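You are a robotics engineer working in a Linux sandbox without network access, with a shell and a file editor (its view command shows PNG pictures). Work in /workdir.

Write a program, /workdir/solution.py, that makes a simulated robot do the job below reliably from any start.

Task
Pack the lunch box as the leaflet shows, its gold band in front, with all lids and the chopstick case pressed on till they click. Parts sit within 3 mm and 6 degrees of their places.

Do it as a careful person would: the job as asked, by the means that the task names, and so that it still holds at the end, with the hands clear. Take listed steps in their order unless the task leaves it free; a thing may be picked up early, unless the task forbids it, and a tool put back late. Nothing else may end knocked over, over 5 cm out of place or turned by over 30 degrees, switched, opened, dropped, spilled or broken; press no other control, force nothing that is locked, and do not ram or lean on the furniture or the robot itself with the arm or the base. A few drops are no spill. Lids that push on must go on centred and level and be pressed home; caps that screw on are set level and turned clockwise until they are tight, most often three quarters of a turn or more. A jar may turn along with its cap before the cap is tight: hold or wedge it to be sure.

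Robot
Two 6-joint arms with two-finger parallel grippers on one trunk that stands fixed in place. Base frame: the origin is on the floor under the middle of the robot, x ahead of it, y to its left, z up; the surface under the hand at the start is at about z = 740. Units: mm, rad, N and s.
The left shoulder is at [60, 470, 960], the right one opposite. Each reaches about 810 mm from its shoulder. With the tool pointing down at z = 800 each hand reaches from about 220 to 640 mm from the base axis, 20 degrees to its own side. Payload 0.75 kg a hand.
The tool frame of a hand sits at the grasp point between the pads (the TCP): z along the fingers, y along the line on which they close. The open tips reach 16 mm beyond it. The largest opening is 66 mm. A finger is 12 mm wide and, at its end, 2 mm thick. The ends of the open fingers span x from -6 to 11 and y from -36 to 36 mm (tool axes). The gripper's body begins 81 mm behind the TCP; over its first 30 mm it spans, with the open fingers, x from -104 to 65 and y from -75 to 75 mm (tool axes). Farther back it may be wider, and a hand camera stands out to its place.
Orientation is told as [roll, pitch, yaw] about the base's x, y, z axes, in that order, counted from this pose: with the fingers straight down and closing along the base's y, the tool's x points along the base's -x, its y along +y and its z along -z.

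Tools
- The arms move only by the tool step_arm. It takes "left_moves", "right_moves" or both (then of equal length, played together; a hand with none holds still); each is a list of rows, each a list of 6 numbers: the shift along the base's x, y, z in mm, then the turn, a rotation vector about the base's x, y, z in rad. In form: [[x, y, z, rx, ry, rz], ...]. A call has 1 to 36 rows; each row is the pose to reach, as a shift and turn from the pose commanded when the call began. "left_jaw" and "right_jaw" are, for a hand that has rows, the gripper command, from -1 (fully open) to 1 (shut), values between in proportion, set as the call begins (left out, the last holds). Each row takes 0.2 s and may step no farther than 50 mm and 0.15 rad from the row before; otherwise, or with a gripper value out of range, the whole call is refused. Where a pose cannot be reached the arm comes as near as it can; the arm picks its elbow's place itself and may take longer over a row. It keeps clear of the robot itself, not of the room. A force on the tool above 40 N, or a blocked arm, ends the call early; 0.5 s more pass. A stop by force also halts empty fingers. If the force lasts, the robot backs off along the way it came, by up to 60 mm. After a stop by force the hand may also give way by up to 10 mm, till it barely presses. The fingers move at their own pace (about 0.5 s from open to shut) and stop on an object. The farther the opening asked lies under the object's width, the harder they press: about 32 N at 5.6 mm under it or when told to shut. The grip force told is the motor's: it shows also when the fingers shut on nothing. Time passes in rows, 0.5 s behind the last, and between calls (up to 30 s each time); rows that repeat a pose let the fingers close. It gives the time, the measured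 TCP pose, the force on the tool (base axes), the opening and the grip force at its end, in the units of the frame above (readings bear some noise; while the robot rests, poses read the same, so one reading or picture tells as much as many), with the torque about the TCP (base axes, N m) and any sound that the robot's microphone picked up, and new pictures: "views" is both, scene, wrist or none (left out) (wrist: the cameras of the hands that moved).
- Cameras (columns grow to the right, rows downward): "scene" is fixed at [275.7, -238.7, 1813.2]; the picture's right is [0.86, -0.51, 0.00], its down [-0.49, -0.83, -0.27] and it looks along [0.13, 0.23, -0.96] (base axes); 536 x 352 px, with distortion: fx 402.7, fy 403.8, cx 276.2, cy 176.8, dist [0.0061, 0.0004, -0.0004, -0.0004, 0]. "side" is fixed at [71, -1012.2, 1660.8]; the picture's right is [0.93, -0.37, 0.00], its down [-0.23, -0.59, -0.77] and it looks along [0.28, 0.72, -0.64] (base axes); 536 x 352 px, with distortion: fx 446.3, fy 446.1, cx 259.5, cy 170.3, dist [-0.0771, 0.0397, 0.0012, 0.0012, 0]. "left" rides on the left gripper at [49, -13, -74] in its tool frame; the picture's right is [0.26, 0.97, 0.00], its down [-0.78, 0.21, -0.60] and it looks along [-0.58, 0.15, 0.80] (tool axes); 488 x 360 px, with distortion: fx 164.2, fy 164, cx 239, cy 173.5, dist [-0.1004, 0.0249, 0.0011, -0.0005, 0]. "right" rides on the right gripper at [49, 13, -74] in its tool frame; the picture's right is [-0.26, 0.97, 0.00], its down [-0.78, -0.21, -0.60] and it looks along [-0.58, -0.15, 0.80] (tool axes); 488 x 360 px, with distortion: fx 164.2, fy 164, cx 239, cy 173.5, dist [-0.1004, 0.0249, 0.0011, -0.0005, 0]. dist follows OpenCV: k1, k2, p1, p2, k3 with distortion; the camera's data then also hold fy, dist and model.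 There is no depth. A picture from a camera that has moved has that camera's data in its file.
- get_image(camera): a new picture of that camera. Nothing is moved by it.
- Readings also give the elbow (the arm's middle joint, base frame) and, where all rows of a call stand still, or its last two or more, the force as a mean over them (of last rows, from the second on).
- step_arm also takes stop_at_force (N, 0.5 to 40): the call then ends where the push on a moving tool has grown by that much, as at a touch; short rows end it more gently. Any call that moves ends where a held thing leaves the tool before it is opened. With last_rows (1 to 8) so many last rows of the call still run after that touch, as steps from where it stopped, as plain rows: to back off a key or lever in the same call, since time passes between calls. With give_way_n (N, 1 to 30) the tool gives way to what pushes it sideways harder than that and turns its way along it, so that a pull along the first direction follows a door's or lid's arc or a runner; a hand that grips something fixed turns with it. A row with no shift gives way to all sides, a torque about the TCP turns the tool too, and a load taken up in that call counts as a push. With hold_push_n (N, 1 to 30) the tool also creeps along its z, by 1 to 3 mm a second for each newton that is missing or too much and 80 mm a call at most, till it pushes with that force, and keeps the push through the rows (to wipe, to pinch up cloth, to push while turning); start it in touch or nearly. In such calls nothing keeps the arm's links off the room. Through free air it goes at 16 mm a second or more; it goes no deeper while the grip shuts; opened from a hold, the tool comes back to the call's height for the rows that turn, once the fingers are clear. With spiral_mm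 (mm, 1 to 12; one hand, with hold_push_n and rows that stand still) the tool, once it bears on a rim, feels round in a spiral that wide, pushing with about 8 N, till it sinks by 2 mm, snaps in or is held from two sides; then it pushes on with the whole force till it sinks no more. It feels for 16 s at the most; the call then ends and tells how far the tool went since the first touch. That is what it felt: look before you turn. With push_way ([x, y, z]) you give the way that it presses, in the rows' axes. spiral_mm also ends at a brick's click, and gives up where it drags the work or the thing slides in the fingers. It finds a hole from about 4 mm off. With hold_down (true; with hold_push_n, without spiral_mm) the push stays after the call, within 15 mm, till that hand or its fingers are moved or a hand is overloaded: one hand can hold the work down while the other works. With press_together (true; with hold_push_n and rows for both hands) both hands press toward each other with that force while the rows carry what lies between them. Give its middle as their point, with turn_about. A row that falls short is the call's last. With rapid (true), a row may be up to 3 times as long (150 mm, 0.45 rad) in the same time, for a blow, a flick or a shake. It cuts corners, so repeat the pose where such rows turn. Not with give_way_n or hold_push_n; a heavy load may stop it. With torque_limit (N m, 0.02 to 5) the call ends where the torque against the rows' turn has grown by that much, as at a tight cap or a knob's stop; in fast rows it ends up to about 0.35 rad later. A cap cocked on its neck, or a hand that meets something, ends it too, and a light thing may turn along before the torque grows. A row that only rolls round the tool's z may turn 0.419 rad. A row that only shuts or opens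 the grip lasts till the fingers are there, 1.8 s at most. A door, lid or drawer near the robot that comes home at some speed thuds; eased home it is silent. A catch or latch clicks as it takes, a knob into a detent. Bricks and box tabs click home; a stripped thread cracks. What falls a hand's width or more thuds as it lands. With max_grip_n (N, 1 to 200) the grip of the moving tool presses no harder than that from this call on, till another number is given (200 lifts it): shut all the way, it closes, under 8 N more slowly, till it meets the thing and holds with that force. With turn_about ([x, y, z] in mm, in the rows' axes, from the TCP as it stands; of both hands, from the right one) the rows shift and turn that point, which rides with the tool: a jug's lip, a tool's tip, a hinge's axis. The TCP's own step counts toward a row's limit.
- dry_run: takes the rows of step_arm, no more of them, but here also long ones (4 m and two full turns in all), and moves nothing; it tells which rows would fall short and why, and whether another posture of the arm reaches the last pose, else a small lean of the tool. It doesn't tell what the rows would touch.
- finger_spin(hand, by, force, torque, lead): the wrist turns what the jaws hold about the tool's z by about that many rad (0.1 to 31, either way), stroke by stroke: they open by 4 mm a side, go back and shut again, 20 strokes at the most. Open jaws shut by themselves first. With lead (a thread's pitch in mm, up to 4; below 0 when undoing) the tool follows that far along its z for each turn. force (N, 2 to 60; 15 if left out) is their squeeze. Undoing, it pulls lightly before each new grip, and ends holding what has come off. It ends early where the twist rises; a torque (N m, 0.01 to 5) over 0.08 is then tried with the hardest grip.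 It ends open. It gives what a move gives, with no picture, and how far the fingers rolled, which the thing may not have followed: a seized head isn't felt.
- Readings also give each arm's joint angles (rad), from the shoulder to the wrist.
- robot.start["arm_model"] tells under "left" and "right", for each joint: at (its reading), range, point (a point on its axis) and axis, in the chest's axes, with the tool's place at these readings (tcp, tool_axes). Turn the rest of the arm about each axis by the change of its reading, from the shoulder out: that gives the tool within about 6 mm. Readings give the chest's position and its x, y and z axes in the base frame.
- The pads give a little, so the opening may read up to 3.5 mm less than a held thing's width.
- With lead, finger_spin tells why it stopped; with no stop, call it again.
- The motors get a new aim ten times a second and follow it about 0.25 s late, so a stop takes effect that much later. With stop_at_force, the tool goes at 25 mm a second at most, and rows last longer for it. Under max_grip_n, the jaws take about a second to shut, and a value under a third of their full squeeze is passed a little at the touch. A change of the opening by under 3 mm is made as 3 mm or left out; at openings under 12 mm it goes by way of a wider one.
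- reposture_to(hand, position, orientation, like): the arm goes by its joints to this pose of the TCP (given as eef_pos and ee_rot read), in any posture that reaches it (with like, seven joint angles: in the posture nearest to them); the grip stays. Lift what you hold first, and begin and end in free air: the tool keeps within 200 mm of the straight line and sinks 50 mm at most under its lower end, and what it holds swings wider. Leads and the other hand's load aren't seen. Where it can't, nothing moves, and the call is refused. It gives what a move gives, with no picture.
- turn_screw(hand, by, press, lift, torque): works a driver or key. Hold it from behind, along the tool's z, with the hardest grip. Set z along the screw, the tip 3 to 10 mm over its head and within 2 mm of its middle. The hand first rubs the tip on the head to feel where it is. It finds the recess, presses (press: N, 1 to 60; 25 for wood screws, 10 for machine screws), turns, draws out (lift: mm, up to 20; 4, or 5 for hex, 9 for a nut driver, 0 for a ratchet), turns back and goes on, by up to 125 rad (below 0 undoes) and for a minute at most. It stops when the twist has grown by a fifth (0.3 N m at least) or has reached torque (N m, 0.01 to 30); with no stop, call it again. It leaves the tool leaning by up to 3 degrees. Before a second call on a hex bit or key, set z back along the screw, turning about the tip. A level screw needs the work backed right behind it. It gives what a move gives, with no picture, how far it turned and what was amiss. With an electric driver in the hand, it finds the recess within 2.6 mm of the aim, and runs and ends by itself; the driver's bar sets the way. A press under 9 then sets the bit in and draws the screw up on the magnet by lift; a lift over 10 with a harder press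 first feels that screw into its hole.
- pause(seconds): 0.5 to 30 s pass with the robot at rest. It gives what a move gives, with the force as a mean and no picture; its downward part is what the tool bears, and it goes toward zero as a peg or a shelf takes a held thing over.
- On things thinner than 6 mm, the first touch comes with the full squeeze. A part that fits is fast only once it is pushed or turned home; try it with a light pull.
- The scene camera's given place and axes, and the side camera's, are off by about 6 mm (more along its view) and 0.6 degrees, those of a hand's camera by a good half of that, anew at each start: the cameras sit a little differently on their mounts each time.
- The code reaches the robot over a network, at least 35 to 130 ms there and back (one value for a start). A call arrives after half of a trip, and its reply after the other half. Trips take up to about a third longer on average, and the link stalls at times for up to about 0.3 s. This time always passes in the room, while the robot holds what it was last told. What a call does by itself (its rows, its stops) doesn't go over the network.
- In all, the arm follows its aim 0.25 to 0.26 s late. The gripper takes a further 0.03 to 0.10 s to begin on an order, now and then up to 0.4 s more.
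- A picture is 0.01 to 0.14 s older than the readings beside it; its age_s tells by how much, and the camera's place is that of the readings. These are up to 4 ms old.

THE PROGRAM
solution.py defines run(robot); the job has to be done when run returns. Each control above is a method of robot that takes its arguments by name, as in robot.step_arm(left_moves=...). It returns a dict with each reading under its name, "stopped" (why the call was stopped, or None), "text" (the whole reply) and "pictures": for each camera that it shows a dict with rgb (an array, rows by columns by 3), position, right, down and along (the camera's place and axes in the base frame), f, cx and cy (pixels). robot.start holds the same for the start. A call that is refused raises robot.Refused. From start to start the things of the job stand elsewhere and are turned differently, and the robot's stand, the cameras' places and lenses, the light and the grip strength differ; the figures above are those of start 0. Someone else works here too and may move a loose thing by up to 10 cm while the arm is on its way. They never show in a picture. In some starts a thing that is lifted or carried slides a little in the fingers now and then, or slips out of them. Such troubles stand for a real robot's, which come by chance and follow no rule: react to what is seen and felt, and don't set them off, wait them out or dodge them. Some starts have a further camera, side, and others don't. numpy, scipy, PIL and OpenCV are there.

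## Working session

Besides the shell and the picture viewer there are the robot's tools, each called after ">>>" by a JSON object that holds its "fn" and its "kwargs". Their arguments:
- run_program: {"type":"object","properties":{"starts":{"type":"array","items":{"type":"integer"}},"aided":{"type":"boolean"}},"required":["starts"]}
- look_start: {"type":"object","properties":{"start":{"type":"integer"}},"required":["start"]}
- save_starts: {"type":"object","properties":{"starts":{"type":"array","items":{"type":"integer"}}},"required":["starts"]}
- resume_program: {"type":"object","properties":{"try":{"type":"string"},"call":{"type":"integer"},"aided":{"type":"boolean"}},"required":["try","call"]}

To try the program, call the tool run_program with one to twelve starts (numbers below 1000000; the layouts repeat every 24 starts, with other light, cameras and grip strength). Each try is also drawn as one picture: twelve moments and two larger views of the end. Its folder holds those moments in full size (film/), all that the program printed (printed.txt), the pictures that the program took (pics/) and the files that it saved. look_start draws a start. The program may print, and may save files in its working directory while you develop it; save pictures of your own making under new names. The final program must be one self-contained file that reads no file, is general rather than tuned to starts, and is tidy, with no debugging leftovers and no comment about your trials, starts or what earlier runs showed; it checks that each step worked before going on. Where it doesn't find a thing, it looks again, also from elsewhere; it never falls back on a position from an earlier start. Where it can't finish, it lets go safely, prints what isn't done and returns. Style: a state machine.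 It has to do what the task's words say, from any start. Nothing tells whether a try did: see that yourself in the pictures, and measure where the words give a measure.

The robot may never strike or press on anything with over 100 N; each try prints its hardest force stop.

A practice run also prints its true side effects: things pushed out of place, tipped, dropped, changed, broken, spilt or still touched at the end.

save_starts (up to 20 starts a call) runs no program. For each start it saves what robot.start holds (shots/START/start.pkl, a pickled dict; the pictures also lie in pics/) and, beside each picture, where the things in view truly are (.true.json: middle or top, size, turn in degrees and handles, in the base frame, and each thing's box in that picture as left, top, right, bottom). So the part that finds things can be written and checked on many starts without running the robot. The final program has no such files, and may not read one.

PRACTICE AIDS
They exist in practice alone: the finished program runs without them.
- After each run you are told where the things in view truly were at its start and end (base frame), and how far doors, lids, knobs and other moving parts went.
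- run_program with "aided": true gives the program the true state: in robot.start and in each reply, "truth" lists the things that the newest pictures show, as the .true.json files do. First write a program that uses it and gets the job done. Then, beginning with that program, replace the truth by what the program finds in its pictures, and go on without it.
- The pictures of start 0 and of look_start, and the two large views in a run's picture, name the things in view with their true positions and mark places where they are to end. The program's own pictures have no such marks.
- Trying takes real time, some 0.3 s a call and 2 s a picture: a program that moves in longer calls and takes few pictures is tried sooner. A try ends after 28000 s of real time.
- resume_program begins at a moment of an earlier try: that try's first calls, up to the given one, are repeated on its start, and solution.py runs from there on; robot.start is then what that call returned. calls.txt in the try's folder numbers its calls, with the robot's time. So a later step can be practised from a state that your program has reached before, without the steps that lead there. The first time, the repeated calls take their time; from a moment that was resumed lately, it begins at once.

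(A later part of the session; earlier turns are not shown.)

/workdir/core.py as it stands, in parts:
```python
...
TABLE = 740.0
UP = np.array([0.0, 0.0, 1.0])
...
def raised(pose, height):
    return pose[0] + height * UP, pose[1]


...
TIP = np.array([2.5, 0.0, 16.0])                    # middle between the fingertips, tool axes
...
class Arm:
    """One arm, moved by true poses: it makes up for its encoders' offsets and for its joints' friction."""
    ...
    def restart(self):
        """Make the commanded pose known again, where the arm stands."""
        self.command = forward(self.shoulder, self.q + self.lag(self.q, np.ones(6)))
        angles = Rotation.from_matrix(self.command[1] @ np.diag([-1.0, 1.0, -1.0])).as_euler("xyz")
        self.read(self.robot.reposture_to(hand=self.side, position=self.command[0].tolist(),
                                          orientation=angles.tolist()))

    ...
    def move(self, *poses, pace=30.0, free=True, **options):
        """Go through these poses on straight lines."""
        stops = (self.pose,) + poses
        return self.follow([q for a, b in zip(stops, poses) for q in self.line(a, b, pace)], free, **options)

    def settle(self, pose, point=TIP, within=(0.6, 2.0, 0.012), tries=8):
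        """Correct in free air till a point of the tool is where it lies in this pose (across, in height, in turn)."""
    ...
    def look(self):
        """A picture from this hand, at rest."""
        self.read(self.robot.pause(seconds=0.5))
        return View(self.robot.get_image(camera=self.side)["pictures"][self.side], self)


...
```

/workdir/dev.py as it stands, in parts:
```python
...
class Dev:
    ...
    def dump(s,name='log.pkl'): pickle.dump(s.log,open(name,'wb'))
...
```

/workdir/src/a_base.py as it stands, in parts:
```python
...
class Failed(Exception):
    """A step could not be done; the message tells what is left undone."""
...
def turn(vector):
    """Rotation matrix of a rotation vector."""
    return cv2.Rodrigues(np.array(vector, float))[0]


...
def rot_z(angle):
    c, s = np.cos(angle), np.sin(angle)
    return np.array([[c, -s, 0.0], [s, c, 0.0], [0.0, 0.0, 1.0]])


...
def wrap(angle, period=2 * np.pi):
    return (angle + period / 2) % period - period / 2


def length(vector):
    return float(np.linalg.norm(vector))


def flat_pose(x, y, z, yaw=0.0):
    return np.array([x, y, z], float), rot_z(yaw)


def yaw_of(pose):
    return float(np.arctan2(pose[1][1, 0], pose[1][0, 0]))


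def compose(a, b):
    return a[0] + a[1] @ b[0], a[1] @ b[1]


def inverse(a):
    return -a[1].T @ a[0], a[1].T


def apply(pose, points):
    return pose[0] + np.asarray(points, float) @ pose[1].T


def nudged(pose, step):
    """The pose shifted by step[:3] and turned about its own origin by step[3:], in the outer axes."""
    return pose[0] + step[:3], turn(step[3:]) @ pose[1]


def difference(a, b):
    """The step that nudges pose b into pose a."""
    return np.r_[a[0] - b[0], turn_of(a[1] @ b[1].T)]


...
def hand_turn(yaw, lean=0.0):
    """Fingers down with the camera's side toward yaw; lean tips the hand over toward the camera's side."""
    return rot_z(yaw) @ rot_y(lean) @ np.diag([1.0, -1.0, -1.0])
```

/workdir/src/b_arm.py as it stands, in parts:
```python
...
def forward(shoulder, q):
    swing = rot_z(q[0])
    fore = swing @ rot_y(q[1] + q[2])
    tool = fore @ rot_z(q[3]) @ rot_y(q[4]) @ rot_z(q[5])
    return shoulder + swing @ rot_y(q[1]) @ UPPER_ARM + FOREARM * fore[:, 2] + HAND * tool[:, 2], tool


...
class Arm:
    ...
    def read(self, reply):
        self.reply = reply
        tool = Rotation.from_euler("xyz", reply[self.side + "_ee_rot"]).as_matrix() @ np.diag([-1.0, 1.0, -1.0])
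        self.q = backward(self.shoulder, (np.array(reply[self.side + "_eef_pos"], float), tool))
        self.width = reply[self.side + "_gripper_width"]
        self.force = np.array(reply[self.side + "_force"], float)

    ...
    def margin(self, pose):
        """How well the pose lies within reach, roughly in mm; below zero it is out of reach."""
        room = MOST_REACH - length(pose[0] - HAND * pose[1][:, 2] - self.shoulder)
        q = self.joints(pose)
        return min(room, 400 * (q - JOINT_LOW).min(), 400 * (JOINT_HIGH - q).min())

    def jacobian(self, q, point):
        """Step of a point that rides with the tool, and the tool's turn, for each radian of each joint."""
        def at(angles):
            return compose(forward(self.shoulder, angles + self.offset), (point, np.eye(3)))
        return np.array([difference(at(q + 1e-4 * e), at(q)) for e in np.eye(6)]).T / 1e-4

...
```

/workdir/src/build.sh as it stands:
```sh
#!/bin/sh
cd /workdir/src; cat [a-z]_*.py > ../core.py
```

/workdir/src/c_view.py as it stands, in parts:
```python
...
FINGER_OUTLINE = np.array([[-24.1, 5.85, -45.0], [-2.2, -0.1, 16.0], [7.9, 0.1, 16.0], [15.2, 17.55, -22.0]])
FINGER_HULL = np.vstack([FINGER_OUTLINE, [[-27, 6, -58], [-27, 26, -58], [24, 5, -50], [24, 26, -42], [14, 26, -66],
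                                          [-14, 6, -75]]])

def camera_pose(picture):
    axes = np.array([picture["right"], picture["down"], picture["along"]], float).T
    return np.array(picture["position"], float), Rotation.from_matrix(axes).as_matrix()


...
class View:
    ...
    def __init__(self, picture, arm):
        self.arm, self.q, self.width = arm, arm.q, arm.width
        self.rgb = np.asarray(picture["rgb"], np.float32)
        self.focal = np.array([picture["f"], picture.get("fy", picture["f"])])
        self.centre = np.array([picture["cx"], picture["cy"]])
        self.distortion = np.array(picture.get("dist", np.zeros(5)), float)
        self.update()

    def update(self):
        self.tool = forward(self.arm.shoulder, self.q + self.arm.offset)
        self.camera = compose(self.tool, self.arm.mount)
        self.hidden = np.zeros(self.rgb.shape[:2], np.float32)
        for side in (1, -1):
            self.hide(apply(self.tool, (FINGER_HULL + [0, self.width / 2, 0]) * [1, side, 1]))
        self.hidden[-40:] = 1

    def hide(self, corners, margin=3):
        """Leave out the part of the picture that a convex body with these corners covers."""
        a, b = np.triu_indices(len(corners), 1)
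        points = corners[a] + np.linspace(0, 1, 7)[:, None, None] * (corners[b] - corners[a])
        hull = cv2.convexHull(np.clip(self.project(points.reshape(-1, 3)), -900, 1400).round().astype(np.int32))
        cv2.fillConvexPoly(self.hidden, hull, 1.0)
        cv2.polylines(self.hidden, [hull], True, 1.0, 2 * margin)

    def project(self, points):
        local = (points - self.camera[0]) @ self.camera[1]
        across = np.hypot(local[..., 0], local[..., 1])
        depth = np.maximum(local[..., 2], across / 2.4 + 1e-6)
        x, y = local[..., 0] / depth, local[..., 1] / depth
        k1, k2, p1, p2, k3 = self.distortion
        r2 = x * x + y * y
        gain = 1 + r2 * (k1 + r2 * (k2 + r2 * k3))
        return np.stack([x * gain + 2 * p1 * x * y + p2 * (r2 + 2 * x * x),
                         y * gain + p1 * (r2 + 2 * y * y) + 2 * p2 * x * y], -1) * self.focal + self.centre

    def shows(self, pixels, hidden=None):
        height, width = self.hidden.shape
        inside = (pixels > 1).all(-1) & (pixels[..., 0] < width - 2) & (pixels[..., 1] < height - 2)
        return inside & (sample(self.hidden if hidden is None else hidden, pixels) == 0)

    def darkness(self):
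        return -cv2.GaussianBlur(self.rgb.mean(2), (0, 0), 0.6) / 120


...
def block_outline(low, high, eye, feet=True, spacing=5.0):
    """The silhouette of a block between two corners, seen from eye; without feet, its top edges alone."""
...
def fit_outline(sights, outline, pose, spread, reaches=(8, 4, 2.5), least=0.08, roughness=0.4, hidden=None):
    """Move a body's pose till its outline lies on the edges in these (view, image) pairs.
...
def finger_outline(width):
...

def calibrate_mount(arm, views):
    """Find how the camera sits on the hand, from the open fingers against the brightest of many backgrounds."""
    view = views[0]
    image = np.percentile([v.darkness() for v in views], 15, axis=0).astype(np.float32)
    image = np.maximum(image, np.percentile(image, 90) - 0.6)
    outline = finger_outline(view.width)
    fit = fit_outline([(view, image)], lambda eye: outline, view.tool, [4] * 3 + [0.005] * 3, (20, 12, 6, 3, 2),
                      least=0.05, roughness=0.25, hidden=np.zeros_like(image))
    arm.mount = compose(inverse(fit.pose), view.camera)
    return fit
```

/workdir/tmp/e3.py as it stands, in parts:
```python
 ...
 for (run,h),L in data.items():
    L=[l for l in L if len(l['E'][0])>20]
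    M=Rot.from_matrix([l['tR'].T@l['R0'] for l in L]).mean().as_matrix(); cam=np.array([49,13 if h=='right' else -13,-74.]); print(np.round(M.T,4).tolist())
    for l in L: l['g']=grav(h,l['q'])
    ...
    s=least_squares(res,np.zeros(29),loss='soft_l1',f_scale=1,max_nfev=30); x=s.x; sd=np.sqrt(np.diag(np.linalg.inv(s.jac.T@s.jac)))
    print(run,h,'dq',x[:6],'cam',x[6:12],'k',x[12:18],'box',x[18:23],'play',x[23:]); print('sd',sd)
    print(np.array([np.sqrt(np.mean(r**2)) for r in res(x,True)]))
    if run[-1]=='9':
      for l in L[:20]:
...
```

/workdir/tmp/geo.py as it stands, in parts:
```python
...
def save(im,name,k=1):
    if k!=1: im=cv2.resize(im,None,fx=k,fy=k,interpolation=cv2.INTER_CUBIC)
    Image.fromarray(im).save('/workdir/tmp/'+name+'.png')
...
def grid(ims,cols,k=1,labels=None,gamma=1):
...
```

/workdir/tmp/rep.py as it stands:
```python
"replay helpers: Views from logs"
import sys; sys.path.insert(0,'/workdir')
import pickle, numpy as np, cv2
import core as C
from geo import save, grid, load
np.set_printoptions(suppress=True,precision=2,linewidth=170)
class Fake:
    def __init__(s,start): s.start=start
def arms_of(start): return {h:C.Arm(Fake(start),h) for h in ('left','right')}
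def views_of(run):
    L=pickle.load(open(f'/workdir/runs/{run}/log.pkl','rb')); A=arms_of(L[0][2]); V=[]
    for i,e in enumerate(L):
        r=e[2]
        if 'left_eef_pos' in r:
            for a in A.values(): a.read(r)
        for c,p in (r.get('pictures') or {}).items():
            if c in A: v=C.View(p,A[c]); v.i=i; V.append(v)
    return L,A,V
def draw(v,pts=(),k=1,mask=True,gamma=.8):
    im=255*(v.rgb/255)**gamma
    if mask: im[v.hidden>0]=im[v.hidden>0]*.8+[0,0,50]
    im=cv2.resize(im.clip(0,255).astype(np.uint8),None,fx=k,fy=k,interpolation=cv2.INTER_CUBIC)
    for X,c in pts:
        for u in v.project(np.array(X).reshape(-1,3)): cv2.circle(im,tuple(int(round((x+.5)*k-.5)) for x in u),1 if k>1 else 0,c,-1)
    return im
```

View /workdir/tmp/a.png

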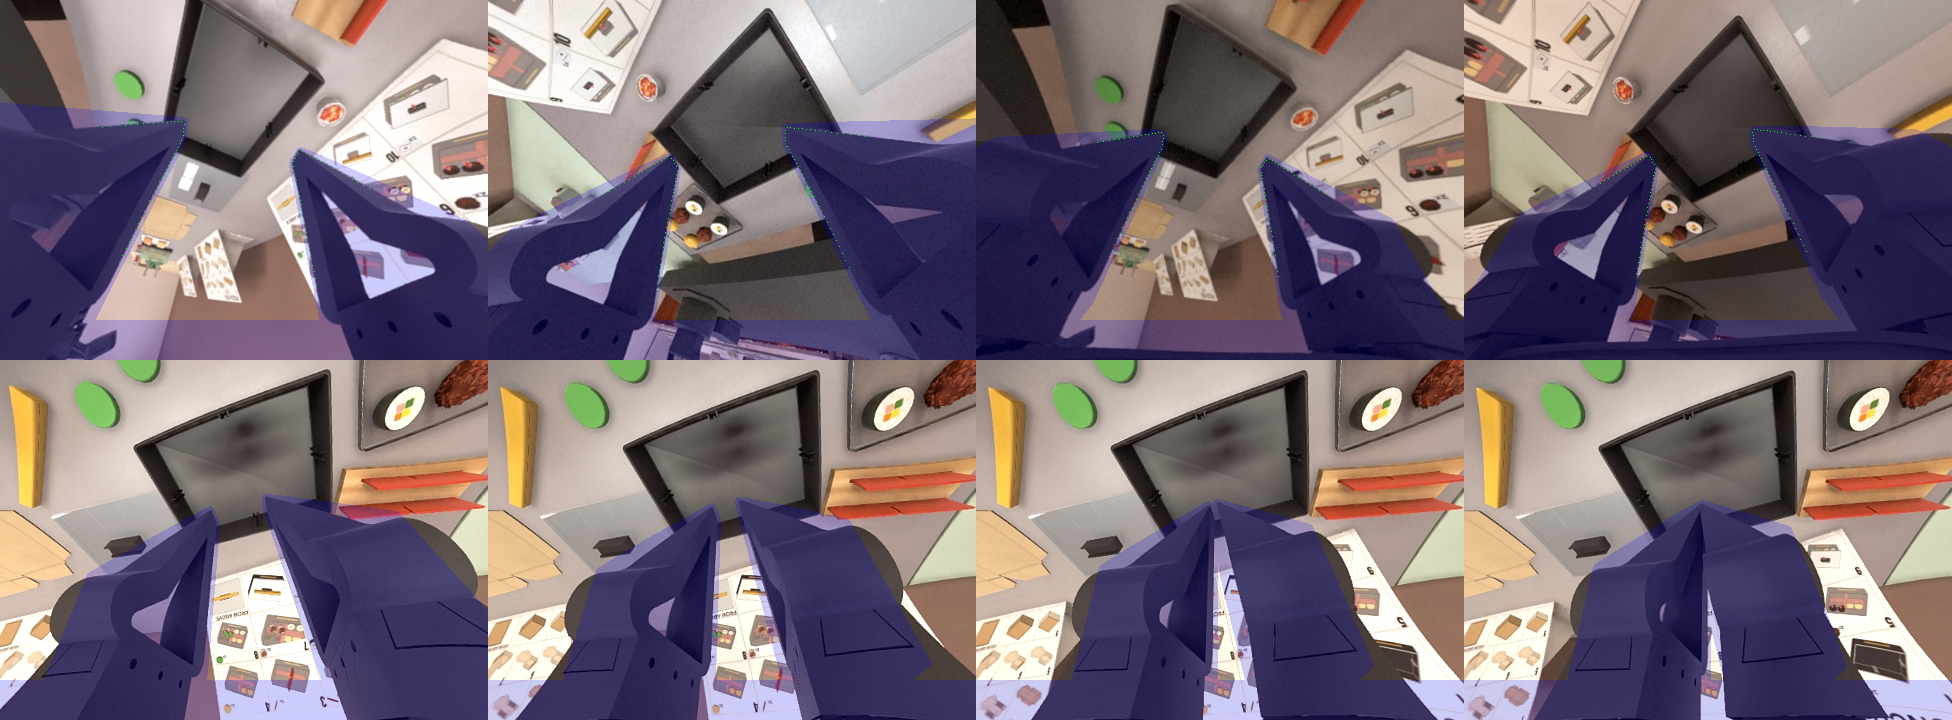

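```bash
cd /workdir/src; python - <<'E'
s=open('c_view.py').read()
a=s.index('FINGER_HULL =');b=s.index('def camera_pose')
s=s[:a]+'''FINGER_HULLS = (np.vstack([FINGER_OUTLINE, [[-27, 6, -58], [-27, 26, -58], [0, 7, -75]]]),
                np.array([[15, 3, -22], [15, 17.5, -22], [26, 23, -40], [26, 6, -40], [-14, 6, -75], [-27, 26, -58]]))


'''+s[b:]
s=s.replace('''        for side in (1, -1):
            self.hide(apply(self.tool, (FINGER_HULL + [0, self.width / 2, 0]) * [1, side, 1]))
        self.hidden[-40:] = 1
''','''        for side, hull in itertools.product((1, -1), FINGER_HULLS):
            self.hide(apply(self.tool, (hull + [0, self.width / 2, 0]) * [1, side, 1]))
        self.hidden[-40:] = 1
''')
s=s.replace('''        depth = np.maximum(local[..., 2], across / 2.4 + 1e-6)''','''        depth = np.maximum(local[..., 2], across / 3 + 1e-6)''')
a=s.index('def calibrate_mount')
s=s[:a]+'''def fit_mount(views):
    """How the camera sits on the hand, from the open fingers against the brightest of many backgrounds."""
    view = views[0]
    image = np.percentile([v.darkness() for v in views], 15, axis=0).astype(np.float32)
    outline = finger_outline(view.width)
    fit = fit_outline([(view, image)], lambda eye: outline, view.tool, [4] * 3 + [0.003] * 3, (20, 12, 6, 3, 2),
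                      least=0.04, roughness=0.25, hidden=np.zeros_like(image))
    if fit.support < 0.5:
        raise Failed("the fingers are not seen by their camera, so nothing is packed")
    return compose(inverse(fit.pose), view.camera)


def grid_points(low, high, cell, height):
    """Points of a level grid: rows along x, columns along y."""
    x, y = np.meshgrid(np.arange(low[0], high[0], cell), np.arange(low[1], high[1], cell), indexing="ij")
    return np.stack([x, y, np.full_like(x, height, float)], -1)


def seen_on(view, image, points, steepest=1.1):
    """The image's values at these points, and where the view shows them from steeply enough above."""
    pixels = view.project(points)
    rays = points - view.camera[0]
    shown = view.shows(pixels) & (np.hypot(rays[..., 0], rays[..., 1]) < -np.tan(steepest) * rays[..., 2])
    pixels = pixels.astype(np.float32)
    return cv2.remap(image, pixels[..., 0], pixels[..., 1], cv2.INTER_LINEAR), shown


def search(view, image, size, height, low, high, round_shape=False, gap=5.0, cell=3.0):
    """Level places, best first, where a rectangle or disc of this size is high in the image and its surround low.

    Gives (contrast, pose) pairs.
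    """
    points = grid_points(low, high, cell, height)
    values, shown = seen_on(view, image, points)
    shown = shown.astype(np.float32)
    values = values * shown
    border = 8.0 + 0.06 * min(size)
    half = int((np.hypot(*size) / 2 + gap + border) / cell) + 1
    offsets = np.stack(np.meshgrid(*[np.arange(-half, half + 1) * cell] * 2, indexing="ij"), -1)
    turns = [0.0] if round_shape else np.arange(0, np.pi, np.pi / (18 if size[0] < 3 * size[1] else 36))
    scores = []
    for yaw in turns:
        local = abs(offsets @ rot_z(yaw)[:2, :2])
        beyond = np.linalg.norm(local, axis=-1) - size[0] / 2 if round_shape else (local - np.array(size) / 2).max(-1)
        means, enough = [], True
        for zone, least in ((beyond <= -min(gap, min(size) / 4), 0.55), ((beyond > gap) & (beyond < gap + border), 0.45)):
            kernel = (zone / zone.sum()).astype(np.float32)
            share = cv2.filter2D(shown, -1, kernel, borderType=cv2.BORDER_CONSTANT)
            means.append(cv2.filter2D(values, -1, kernel, borderType=cv2.BORDER_CONSTANT) / (share + 0.05))
            enough = enough & (share > least)
        scores.append(np.where(enough, means[0] - means[1], -1.0))
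    best, which = np.max(scores, 0), np.argmax(scores, 0)
    found = []
    while best.max() > 0.15 and len(found) < 6:
        spot = np.unravel_index(best.argmax(), best.shape)
        found.append((float(best[spot]), (np.r_[points[spot][:2], height], rot_z(turns[which[spot]]))))
        best[np.linalg.norm(points - points[spot], axis=-1) < 0.7 * max(size)] = -1
    return found


'''
open('c_view.py','w').write(s)
E
cat > d_box.py <<'E'
# ---------------------------------------------------------------- the box, and calibration against it

BOX = np.array([228.0, 173.0, 54.0])                # its frame: on the table, x to the right, the band at -y
WORK_LOW, WORK_HIGH = np.array([130.0, -640.0]), np.array([820.0, 520.0])
GAZE = np.array([-0.15, 0.0, 1.0])                  # tool axes: toward the middle of what the fingers leave free


def box_outline(eye):
    """The rim where it borders on what lies behind, but for the stretch over the gold band."""
    outline = block_outline(BOX * [-0.5, -0.5, 0], BOX * [0.5, 0.5, 1], eye, feet=False)
    if abs(eye[1]) > BOX[1] / 2 - 15:
        outline = outline[(outline[:, 2, 1] * eye[1] <= 0) | (abs(outline[:, 0, 0]) > 68)]
    return outline


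def blackness(view):
    grey = -view.darkness()
    return np.clip((np.percentile(grey[view.hidden == 0], 80) * 0.62 - grey) / 0.25, 0, 1).astype(np.float32)


def search_box(view, low=WORK_LOW + [100, 150], high=WORK_HIGH):
    found = search(view, blackness(view), BOX[:2], TABLE + BOX[2] / 2, low, high, gap=22.0, cell=5.0)
    if found and found[0][0] > 0.45:
        return flat_pose(*found[0][1][0][:2], TABLE, yaw_of(found[0][1]))
    return None


def fit_box(view, pose, spread, reaches=(8, 4, 2.5)):
    image = view.darkness()
    if reaches[0] > 8:
        pose = fit_outline([(view, cv2.GaussianBlur(blackness(view), (0, 0), 1))], box_outline, pose, spread,
                           reaches[:-2], roughness=1.0).pose
        reaches = reaches[-2:]
    return fit_outline([(view, image)], box_outline, pose, spread, reaches, roughness=0.3)


def aimed(arm, eye, target, yaw):
    """The tool pose that puts the camera at eye and has it gaze at target, the camera's side toward yaw."""
    tool = hand_turn(yaw)
    gaze, wanted = tool @ GAZE / length(GAZE), (target - eye) / length(target - eye)
    axis = np.cross(gaze, wanted)
    tool = turn(axis / (length(axis) + 1e-9) * np.arccos(np.clip(gaze @ wanted, -1, 1))) @ tool
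    return eye - tool @ arm.mount[0], tool


def view_pose(arm, target, height, back=0.0, aside=0.0, roll=0.0):
    """A pose for looking at target from this height over the table, drawn toward the shoulder till it is in reach."""
    toward = np.r_[arm.shoulder[:2] - target[:2], 0.0]
    toward /= length(toward)
    for extra in np.arange(0.0, 400.0, 10.0):
        eye = np.r_[target[:2], TABLE + height] + (back + extra) * toward + aside * np.cross(UP, toward)
        pose = aimed(arm, eye, target, np.arctan2(toward[1], toward[0]) + roll)
        if arm.margin(pose) > 10:
            return pose
    return None


def calibrate(arms, sightings, box):
    """Fit the arms' joint offsets, their cameras' mounts and the box's place to (view, fit) pairs of the box."""
    mounts = [arm.mount for arm in arms]
    terms = []
    for view, fit in sightings:
        slack = view.arm.jacobian(view.q, apply(inverse(view.tool), fit.pose[0])) * [1, 1, 1, 2.5, 1.5, 2.5] * 1e-3
        weight = fit.information @ np.linalg.inv(np.eye(6) + slack @ slack.T @ fit.information)
        values, vectors = np.linalg.eigh((weight + weight.T) / 2)
        terms.append((arms.index(view.arm), view.q, compose(inverse(view.camera), fit.pose),
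                      (vectors * np.sqrt(np.maximum(values, 0))).T))
    spread = np.tile([0.015, 0.025, 0.025, 0.06, 0.06, 0.06, 0.4, 0.3, 0.5, 0.004, 0.004, 0.002], len(arms))

    def unpack(x):
        each = (x[:-3] * spread).reshape(-1, 12)
        return (each[:, :6], [compose(nudged((TIP, np.eye(3)), step), (mount[0] - TIP, mount[1]))
                              for mount, step in zip(mounts, each[:, 6:])],
                nudged(box, np.array([x[-3], x[-2], 0, 0, 0, x[-1] / 100])))

    def misses(x):
        offsets, trials, place = unpack(x)
        errors = [root @ difference(compose(compose(forward(arms[i].shoulder, q + offsets[i]), trials[i]), seen), place)
                  for i, q, seen, root in terms]
        return np.concatenate([e / (1 + e @ e / 30) ** 0.25 for e in errors] + [x[:-3]])

    result = least_squares(misses, np.zeros(len(spread) + 3), x_scale="jac", max_nfev=25)
    offsets, mounts, box = unpack(result.x)
    for arm, offset, mount in zip(arms, offsets, mounts):
        arm.offset, arm.mount = offset, mount
    return box


E
./build.sh; cd ../tmp; cat > t1.py <<'E'
from rep import *
import time
ims=[]
for run in ('008_start9','008_start33'):
    L,A,V=views_of(run); S=[]; arms=list(A.values()); W=[]
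    for h,a in A.items():
        U=[v for v in V if v.arm is a][1:][::4][:8]; a.mount=C.fit_mount(U); W+=U; print(h,a.mount[0]-[48.6,-12.87*a.sign,-74.1])
    t=time.time(); m=[a.mount for a in arms]
    for v in W:
        v.update(); b=C.search_box(v)
        if b is None: print('none'); ims.append(draw(v)); continue
        f=C.fit_box(v,b,[15,15,8,.06,.06,.1],(20,12,6,4,2.5)); 
        if abs(C.wrap(C.yaw_of(f.pose)+1.57))>1.57: f.pose=C.compose(f.pose,C.flat_pose(0,0,0,np.pi))
        S.append((v,f)); print(b[0],f.pose[0],f.support,f.count)
        if run[-1]=='3': ims.append(draw(v,[(C.apply(f.pose,C.box_outline(C.apply(C.inverse(f.pose),v.camera[0]))[:,0]),(0,255,0))]))
    print(time.time()-t); box=C.flat_pose(*S[0][1].pose[0][:2],740,C.yaw_of(S[0][1].pose))
    box=C.calibrate(arms,[s for s in S if s[1].support>.6],box); print(time.time()-t)
    print(box[0],np.degrees(C.yaw_of(box)),[a.offset*1000 for a in arms],[C.difference(a.mount,k)*[1,1,1,1e3,1e3,1e3] for a,k in zip(arms,m)])
    E=[]
    for v in V[2:]:
        v.update(); f=C.fit_box(v,box,[3,3,3,.01,.01,.01]); E.append(C.difference(f.pose,box)*[1,1,1,1e3,1e3,1e3])
    print(np.mean(E,0),np.std(E,0),abs(np.array(E)).max(0))
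save(grid(ims,4),'a')
E
python t1.py
```

```text
left [-6.08  0.17  4.72]
right [-2.78 -1.41  5.39]
[ 460. -100.  740.] [ 455.33 -109.79  686.29] 0.9882352941176471 84
[450.  35. 740.] [424.37  34.47 719.7 ] 0.4426229508196721 54
[455. -15. 740.] [436.36   1.92 738.99] 0.9873417721518988 78
[460. -80. 740.] [ 456.65 -102.88  701.15] 0.9743589743589743 76
[510.  10. 740.] [502.67  15.57 743.86] 0.47368421052631576 36
[465.   5. 740.] [448.84  11.17 737.6 ] 0.7575757575757576 50
[450. -85. 740.] [446.55 -96.97 684.99] 0.9239130434782609 85
[460. -15. 740.] [438.84   3.   738.82] 0.9745762711864406 115
[440.  20. 740.] [447.57  18.25 737.8 ] 0.9090909090909091 120
[470.  20. 740.] [447.86  19.68 743.79] 0.8913043478260869 82
[470.  25. 740.] [448.7   17.88 739.55] 0.9222222222222223 83
[465.  20. 740.] [452.09  19.04 738.8 ] 0.9734513274336283 110
[465. -15. 740.] [447.91  16.67 737.68] 0.9714285714285714 102
[455.  45. 740.] [447.6   20.85 738.36] 0.8936170212765957 84
[440.  95. 740.] [421.36  51.12 733.81] 0.627906976744186 54
[465.  40. 740.] [448.85  18.09 737.84] 0.9312977099236641 122
2.2767021656036377
2.844411849975586
[451.41  18.48 740.  ] -91.43971708696736 [array([-19.6 ,  -1.59,   4.65,  81.97,   9.02, -10.29]), array([-6.2 , -3.06,  3.4 ,  4.25, -6.21, 21.98])] [array([-0.26,  0.2 , -0.25,  0.62,  4.57, -0.03]), array([ 0.76,  0.06, -0.02, -0.84, -1.52,  0.01])]
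[ 0.04  0.41 -0.04  0.76 -5.73 -0.27] [ 1.69  2.01  1.34  5.71 10.    5.98] [ 5.68  6.92  3.06 16.02 35.99 19.86]
left [ 2.83 -0.53 -1.53]
right [ 1.03  1.18 -3.22]
[450. -20. 740.] [448.29   0.72 747.08] 0.9809523809523809 103
[460.  -5. 740.] [438.86   0.27 739.93] 0.9714285714285714 68
[450. -10. 740.] [436.6    3.61 738.78] 1.0 97
[455. -90. 740.] [439.4  -99.76 726.03] 0.6951219512195121 57
[470.  10. 740.] [450.48  13.49 743.65] 0.84 63
[465.   0. 740.] [443.94   9.21 741.35] 0.8260869565217391 57
[445. -20. 740.] [440.5    0.55 740.56] 0.9690721649484536 94
[455. -15. 740.] [438.55   3.65 738.61] 1.0 99
[455.  20. 740.] [448.86  18.71 737.46] 0.9083969465648855 119
[470.  20. 740.] [447.37  19.39 744.25] 0.9032258064516129 84
[470.  20. 740.] [448.27  18.22 739.21] 0.9662921348314607 86
[460.  20. 740.] [450.31  19.62 738.6 ] 0.9646017699115044 109
[465. -10. 740.] [447.31  17.29 737.89] 0.9805825242718447 101
[455.  45. 740.] [448.03  22.05 737.82] 0.9139784946236559 85
[440.  95. 740.] [444.6  105.1  687.96] 0.9019607843137255 92
[465.  25. 740.] [449.41  18.63 737.16] 0.9629629629629629 130
2.40231990814209
2.821387529373169
[443.8   23.57 740.  ] -89.83119474764476 [array([-14.74,  -1.55,  -4.78,  59.36,  43.77, -32.18]), array([  5.81,  -7.97,  11.47,   7.68, -10.19,   6.01])] [array([ 1.19, -0.15,  0.46, -1.9 , -6.3 , -0.04]), array([ 1.18, -0.16,  0.1 , -2.36, -6.14, -0.  ])]
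[ 0.1   0.1  -0.11 -0.61 -0.13  0.86] [0.72 0.72 0.63 3.16 3.32 1.95] [2.   2.18 1.53 8.58 9.33 5.45]
```

View /workdir/tmp/a.png

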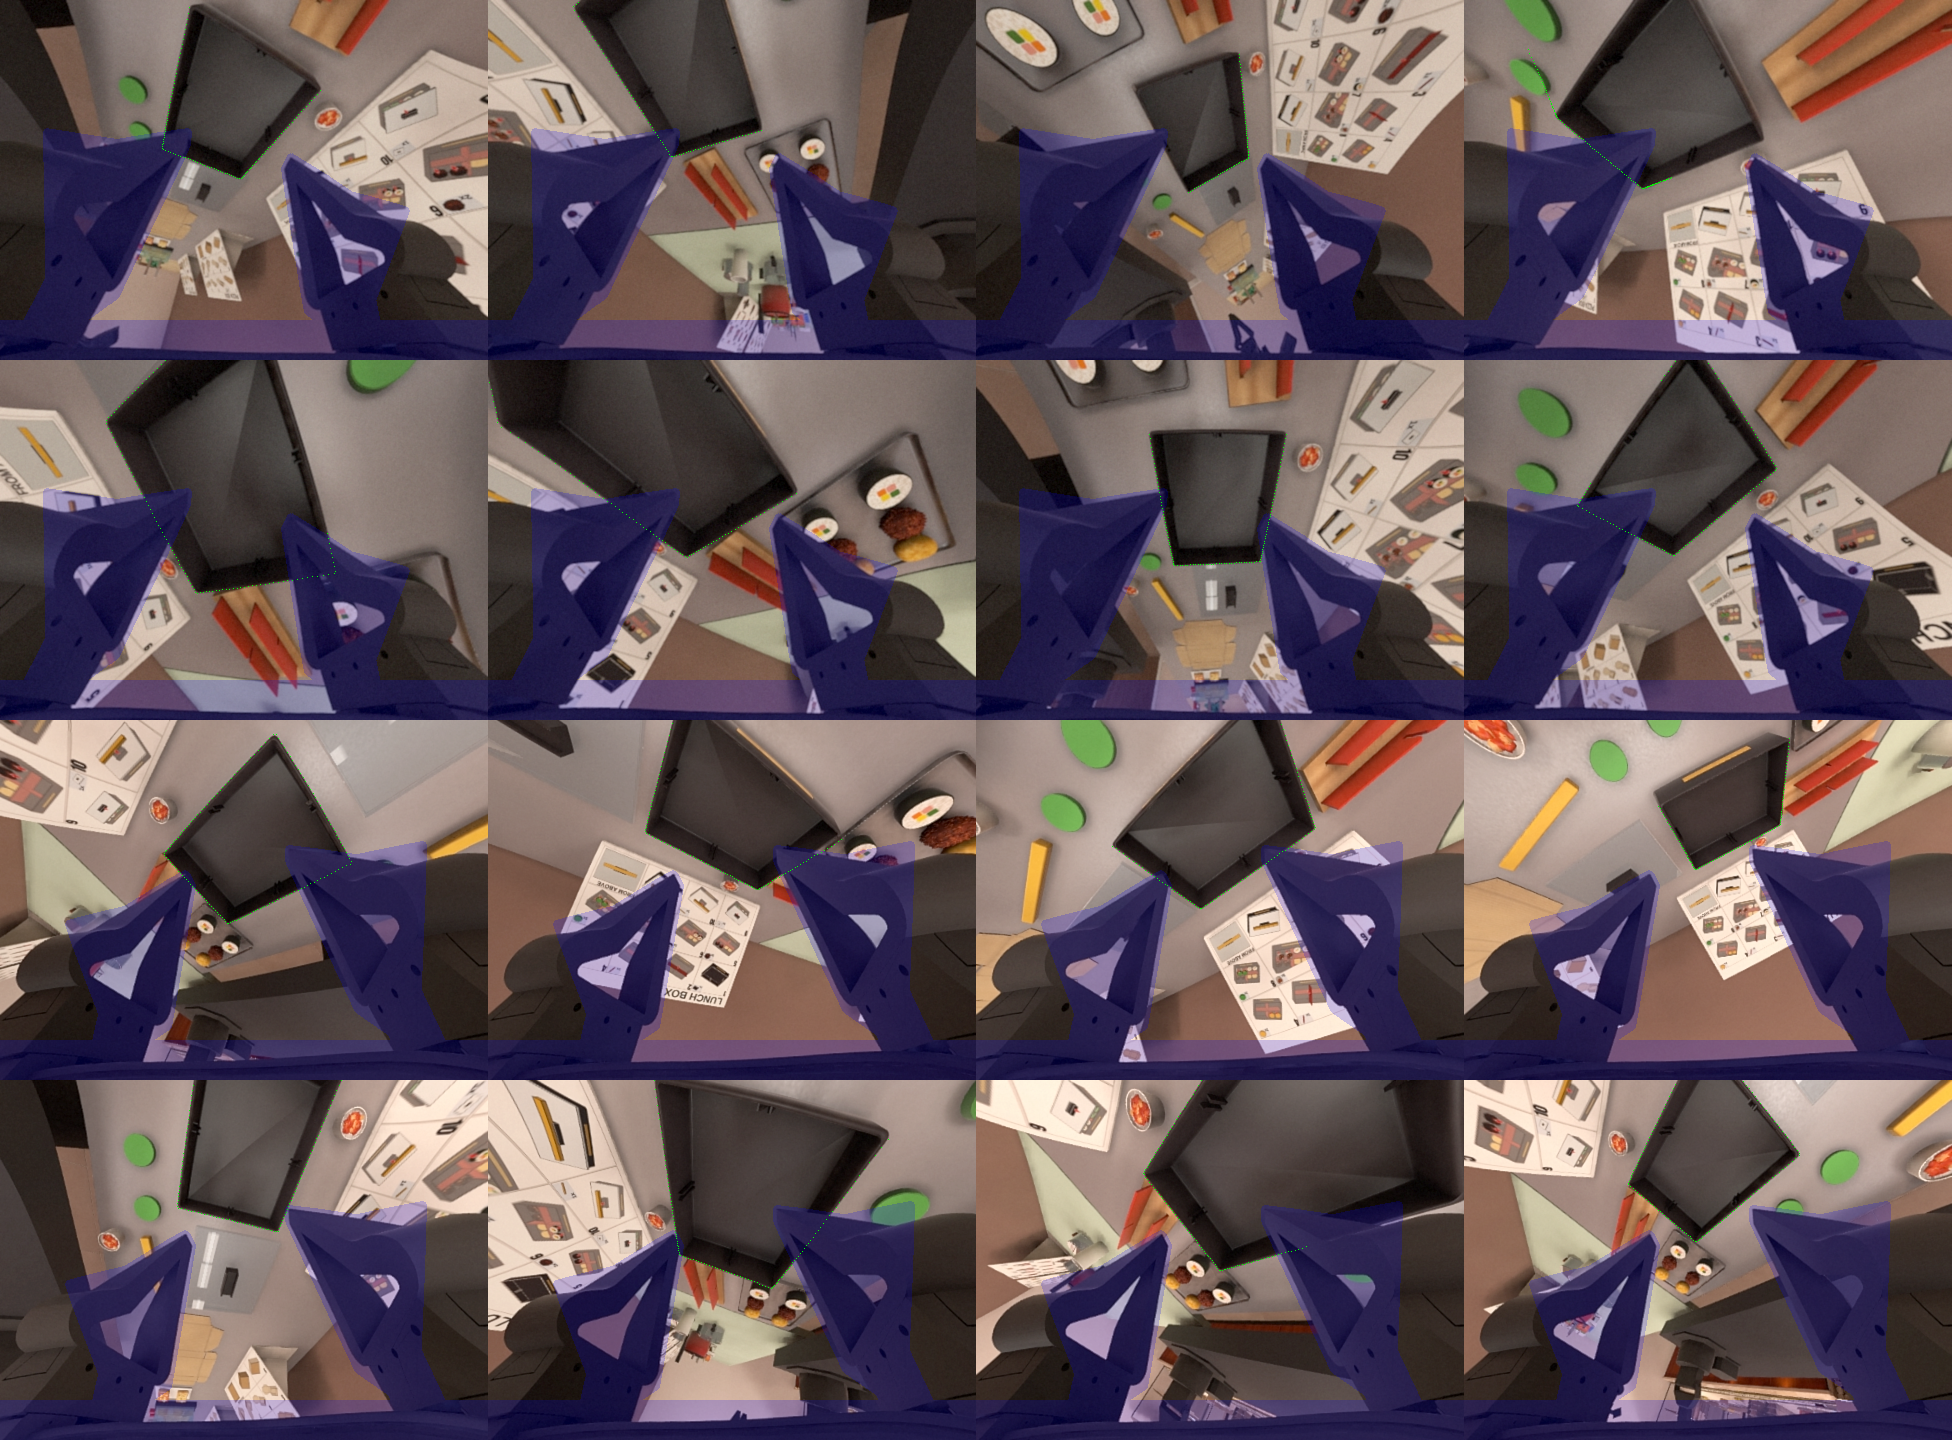

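```bash
cd /workdir/tmp; sed -e 's/^    L=\[l for l in L if len/    [setattr(l["v"],"c",l["v"].c+OFS) for l in L]\n    L=[l for l in L if len/' -e "s/^    if run\[-1\]=='9':/    if 0:/" -e "s/; print('sd',sd)//" -e "s/; print(np.round(M.T,4).tolist())//" -e "s/print(np.array(\[np.sqrt(np.mean(r\*\*2)) for r in res(x,True)\]))/print(s.cost)/" e3.py > e3b.py; for o in 0 -0.5 0.5; do echo OFS $o; (echo "OFS=$o"; cat e3b.py) > e3c.py; python e3c.py | cut -c1-140; done
```

```text
OFS 0
008_start9 left dq [-12.06  25.36  -7.73  57.98  41.39 -28.02] cam [-6.07  0.16  4.55 -2.62 -4.83 -0.78] k [ 0.   -1.25 -3.04 -3.29  1.99  1
22.84071898626432
008_start9 right dq [ -6.48   1.7   23.28  14.05 -11.01  -2.69] cam [-1.82 -1.8   2.13 -1.89 -5.03  0.13] k [ 0.   -0.09 -3.41 -5.61 -4.17  
13.667648153392868
008_start33 left dq [-11.12  12.94  13.82  56.46  36.22 -27.12] cam [ 1.88 -0.09 -1.64 -0.25  0.04 -0.98] k [ 0.   -0.64 -6.11 -1.13  3.69  
7.368423454154921
008_start33 right dq [ -6.62  -9.11  15.48  13.53 -13.77  -2.19] cam [ 2.14  1.2  -4.11 -1.8  -5.09 -0.21] k [ 0.    0.29 -0.52 -1.13 -1.38 
13.367249904848373
OFS -0.5
008_start9 left dq [-11.89  26.32  -5.89  57.8   41.45 -26.96] cam [-6.12 -0.14  4.63 -0.75 -3.32 -0.7 ] k [-0.   -1.31 -3.42 -4.16  1.05  1
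22.57981266557731
008_start9 right dq [ -6.48   2.95  22.09  14.13 -11.05  -1.61] cam [-1.81 -1.93  2.21 -0.56 -2.25  0.19] k [-0.   -0.17 -3.22 -5.37 -4.47  
13.171418101877574
008_start33 left dq [-11.22  14.86  11.37  56.67  36.82 -26.34] cam [ 2.   -0.42 -1.41  1.61  0.9  -0.9 ] k [ 0.   -0.75 -5.79 -1.54  3.44  
7.422041043624587
008_start33 right dq [ -6.61  -7.96  14.71  13.64 -13.85  -1.14] cam [ 2.17  1.05 -3.97 -0.46 -2.44 -0.15] k [ 0.    0.21 -0.39 -0.76 -1.81 
12.719319619080887
OFS 0.5
008_start9 left dq [-12.23  24.39  -9.57  58.16  41.32 -29.08] cam [-6.02  0.45  4.47 -4.51 -6.37 -0.85] k [-0.   -1.2  -2.65 -2.44  2.95  1
23.92803410824483
008_start9 right dq [ -6.49   0.56  24.5   13.99 -10.97  -3.77] cam [-1.8  -1.68  2.02 -3.24 -7.9   0.07] k [-0.   -0.01 -3.61 -5.94 -3.93  
14.865018000993453
008_start33 left dq [-11.02  11.03  16.3   56.25  35.63 -27.89] cam [ 1.76  0.24 -1.89 -2.13 -0.81 -1.05] k [ 0.   -0.54 -6.45 -0.73  3.95  
7.482693996697351
008_start33 right dq [ -6.64 -10.1   16.28  13.42 -13.66  -3.23] cam [ 2.14  1.33 -4.28 -3.17 -7.84 -0.28] k [-0.    0.36 -0.67 -1.57 -1.01 
14.501445112226612
```

```bash
cd /workdir/src; python - <<'E'
s=open('c_view.py').read()
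s=s.replace('''self.centre = np.array([picture["cx"], picture["cy"]])''','''self.centre = np.array([picture["cx"], picture["cy"]]) - 0.5''')
a=s.index('FINGER_HULLS =');b=s.index('def camera_pose')
s=s[:a]+'''FINGER_HULLS = (np.vstack([FINGER_OUTLINE, [[-27, 6, -58], [-27, 26, -58], [0, 7, -75]]]),
                np.array([[15, 3, -22], [15, 17.5, -22], [24, 23, -40], [32, 27, -54], [32, 6, -54], [24, 27, -72],
                          [-14, 6, -75], [-27, 26, -58]]))


'''+s[b:]
a=s.index('    def hide(');b=s.index('        k1, k2, p1, p2, k3')
s=s[:a]+'''    def hide(self, corners, margin=3):
        """Leave out the part of the picture that a convex body with these corners covers."""
        local = (corners - self.camera[0]) @ self.camera[1]
        hull = cv2.convexHull((local[:, :2] / np.maximum(local[:, 2:], 2.0)).astype(np.float32))[:, 0]
        rim = (hull[:, None] + np.linspace(0, 1, 40)[:, None] * (np.roll(hull, -1, 0) - hull)[:, None]).reshape(-1, 2)
        polygon = self.pixels(np.c_[rim, np.ones(len(rim))]).round().astype(np.int32)
        cv2.fillPoly(self.hidden, [polygon], 1.0)
        cv2.polylines(self.hidden, [polygon], True, 1.0, 2 * margin)

    def project(self, points):
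        return self.pixels((points - self.camera[0]) @ self.camera[1])

    def pixels(self, local):
        depth = np.maximum(local[..., 2], np.hypot(local[..., 0], local[..., 1]) / 2.6 + 1e-6)
        x, y = local[..., 0] / depth, local[..., 1] / depth
'''+s[b:]
open('c_view.py','w').write(s)
s=open('d_box.py').read()
s+='''def rest_pose(arm):
    return np.array([270.0, 400.0 * arm.sign, 1010.0]), hand_turn(np.pi)


def travel(arm, pose, height=900.0, pace=40.0):
    """Go to a pose with the hand at least at this height on the way."""
    here = arm.pose
    stops = [raised(p, height - p[0][2]) for p in (here, pose) if p[0][2] < height - 5]
    arm.move(*stops, pose, pace=pace)


def find_box(arms):
    """Where the box roughly is, by the cameras of hands that are not yet calibrated."""
    for y, x in itertools.product((0.0, -150.0, 150.0), (520.0, 400.0)):
        for arm in arms:
            travel(arm, view_pose(arm, np.array([x, y, TABLE]), 420.0, back=220.0))
            box = search_box(arm.look())
            travel(arm, rest_pose(arm))
            if box is not None:
                return box
    raise Failed("the lunch box is not found, so nothing is packed")


def aligned(pose, like):
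    """The box's pose, turned end for end if that makes it agree with another."""
    return compose(pose, flat_pose(0, 0, 0, np.pi)) if pose[1][:, 0] @ like[1][:, 0] < 0 else pose


def calibrate_arms(arms):
    """Look at the box from all round with each hand, and calibrate.  Gives the box's pose and the views."""
    box = find_box(arms)
    sightings = []
    for arm in arms:
        views = []
        for height, back, aside, roll in ((390, 60, 0, 0.0), (330, 40, 70, 0.9), (300, 0, 0, 1.7), (370, 0, -50, 2.5),
                                          (330, 230, -60, 0.7), (400, 280, 60, -0.6), (270, 80, -40, -0.2),
                                          (340, 40, -80, -1.0), (290, 0, 20, -1.7), (380, 60, 50, -2.5)):
            travel(arm, view_pose(arm, box[0] + 40 * UP, height, back, aside, roll))
            views.append(arm.look())
        travel(arm, rest_pose(arm))
        sightings += views
    return solve_calibration(arms, sightings, box), sightings


def solve_calibration(arms, views, box):
    """Calibrate from these views of the box, leaving out those whose rim does not fit."""
    fingers = [fit_mount([view for view in views if view.arm is arm]) for arm in arms]
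    for stage in range(3):
        if stage == 0:
            for arm, mount in zip(arms, fingers):
                arm.mount = mount
        sightings = []
        for view in views:
            view.update()
            if stage == 0:
                guess = search_box(view, box[0][:2] - 260, box[0][:2] + 260)
                if guess is None:
                    continue
                fit = fit_box(view, aligned(guess, box), [15, 15, 8, 0.06, 0.06, 0.1], (16, 10, 6, 4, 2.5))
            else:
                fit = fit_box(view, box, [5, 5, 4, 0.02, 0.02, 0.02])
            if fit.support > 0.75 and fit.count > 40:
                sightings.append((view, fit))
        if any(sum(view.arm is arm for view, _ in sightings) < 4 for arm in arms):
            raise Failed("the arms cannot be calibrated on the box, so nothing is packed")
        box = calibrate(arms, fingers, sightings, box)
    for view in views:
        view.update()
    return box


'''
s=s.replace('''def calibrate(arms, sightings, box):''','''def calibrate(arms, mounts, sightings, box):''').replace('''    mounts = [arm.mount for arm in arms]
    terms''','''    terms''').replace('''    offsets, mounts, box = unpack(result.x)
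    for arm, offset, mount in zip(arms, offsets, mounts):
        arm.offset, arm.mount = offset, mount
    return box''','''    offsets, trials, place = unpack(result.x)
    for arm, offset, mount in zip(arms, offsets, trials):
        arm.offset, arm.mount = offset, mount
    return place''')
open('d_box.py','w').write(s)
E
./build.sh; cd ..; cat > harness.py <<'E'
import pickle, traceback, numpy as np, builtins
np.set_printoptions(suppress=True,precision=1,linewidth=170)
class Proxy:
    def __init__(s,robot):
        s._r=robot; s.start=robot.start; s.Refused=robot.Refused; s.log=[('start',None,robot.start)]; s.f=open('dbg.txt','w'); s.extra={}; s.t=0
    def __getattr__(s,n):
        f=getattr(s._r,n)
        def g(**k):
            r=f(**k); s.log.append((n,k,r)); s.t=r.get('time_s',s.t)
            if r.get('stopped'): s.say('STOPPED',r['stopped'])
            for key in r:
                if 'reach' in key or 'sound' in key or 'heard' in key: s.say('KEY',key,r[key])
            return r
        return g
    def say(s,*a): print(f'[{len(s.log)-1} {s.t:.0f}s]',*a,file=s.f,flush=True)
def wrap(fn):
    def run(robot):
        p=Proxy(robot); builtins.say=p.say; builtins.extra=p.extra
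        try: fn(p)
        except Exception: traceback.print_exc(file=p.f); print(traceback.format_exc()[-900:])
        pickle.dump(p.log,open('log.pkl','wb')); pickle.dump(p.extra,open('extra.pkl','wb')); p.f.close()
    return run
E
cat > solution.py <<'E'
import sys; sys.path.insert(0,'/workdir')
from core import *
import harness
@harness.wrap
def run(robot):
    arms=[Arm(robot,'left'),Arm(robot,'right')]
    for a in arms: a.restart(); travel(a,rest_pose(a))
    box,views=calibrate_arms(arms)
    say(box[0],np.degrees(yaw_of(box)),[a.offset*1000 for a in arms])
    extra['cal']=[(a.offset,a.mount) for a in arms]; extra['box']=box
    for a,T in zip(arms,([(300,80),(330,290),(520,270)],[(300,-130),(300,-400),(540,-330)])):
        for t in T:
            travel(a,view_pose(a,np.r_[t,740.],340,back=40)); a.look()
        for k in range(4):
            p=(np.array([330+10*k,a.sign*(40+50*k),880.]),hand_turn(np.pi/2*a.sign)); a.move(raised(p,30),p); e=difference(a.pose,p); n=len(robot.log); ok=a.settle(p); say(e*[1,1,1,1e3,1e3,1e3],ok,len(robot.log)-n,difference(a.pose,p)*[1,1,1,1e3,1e3,1e3])
        say(a.trim*1000)
        travel(a,rest_pose(a))
E
rm -rf runs/00[3579]* ; df -h /workdir | tail -1
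```

```text
/dev/vda        252G  1.8G   80G   3% /
```

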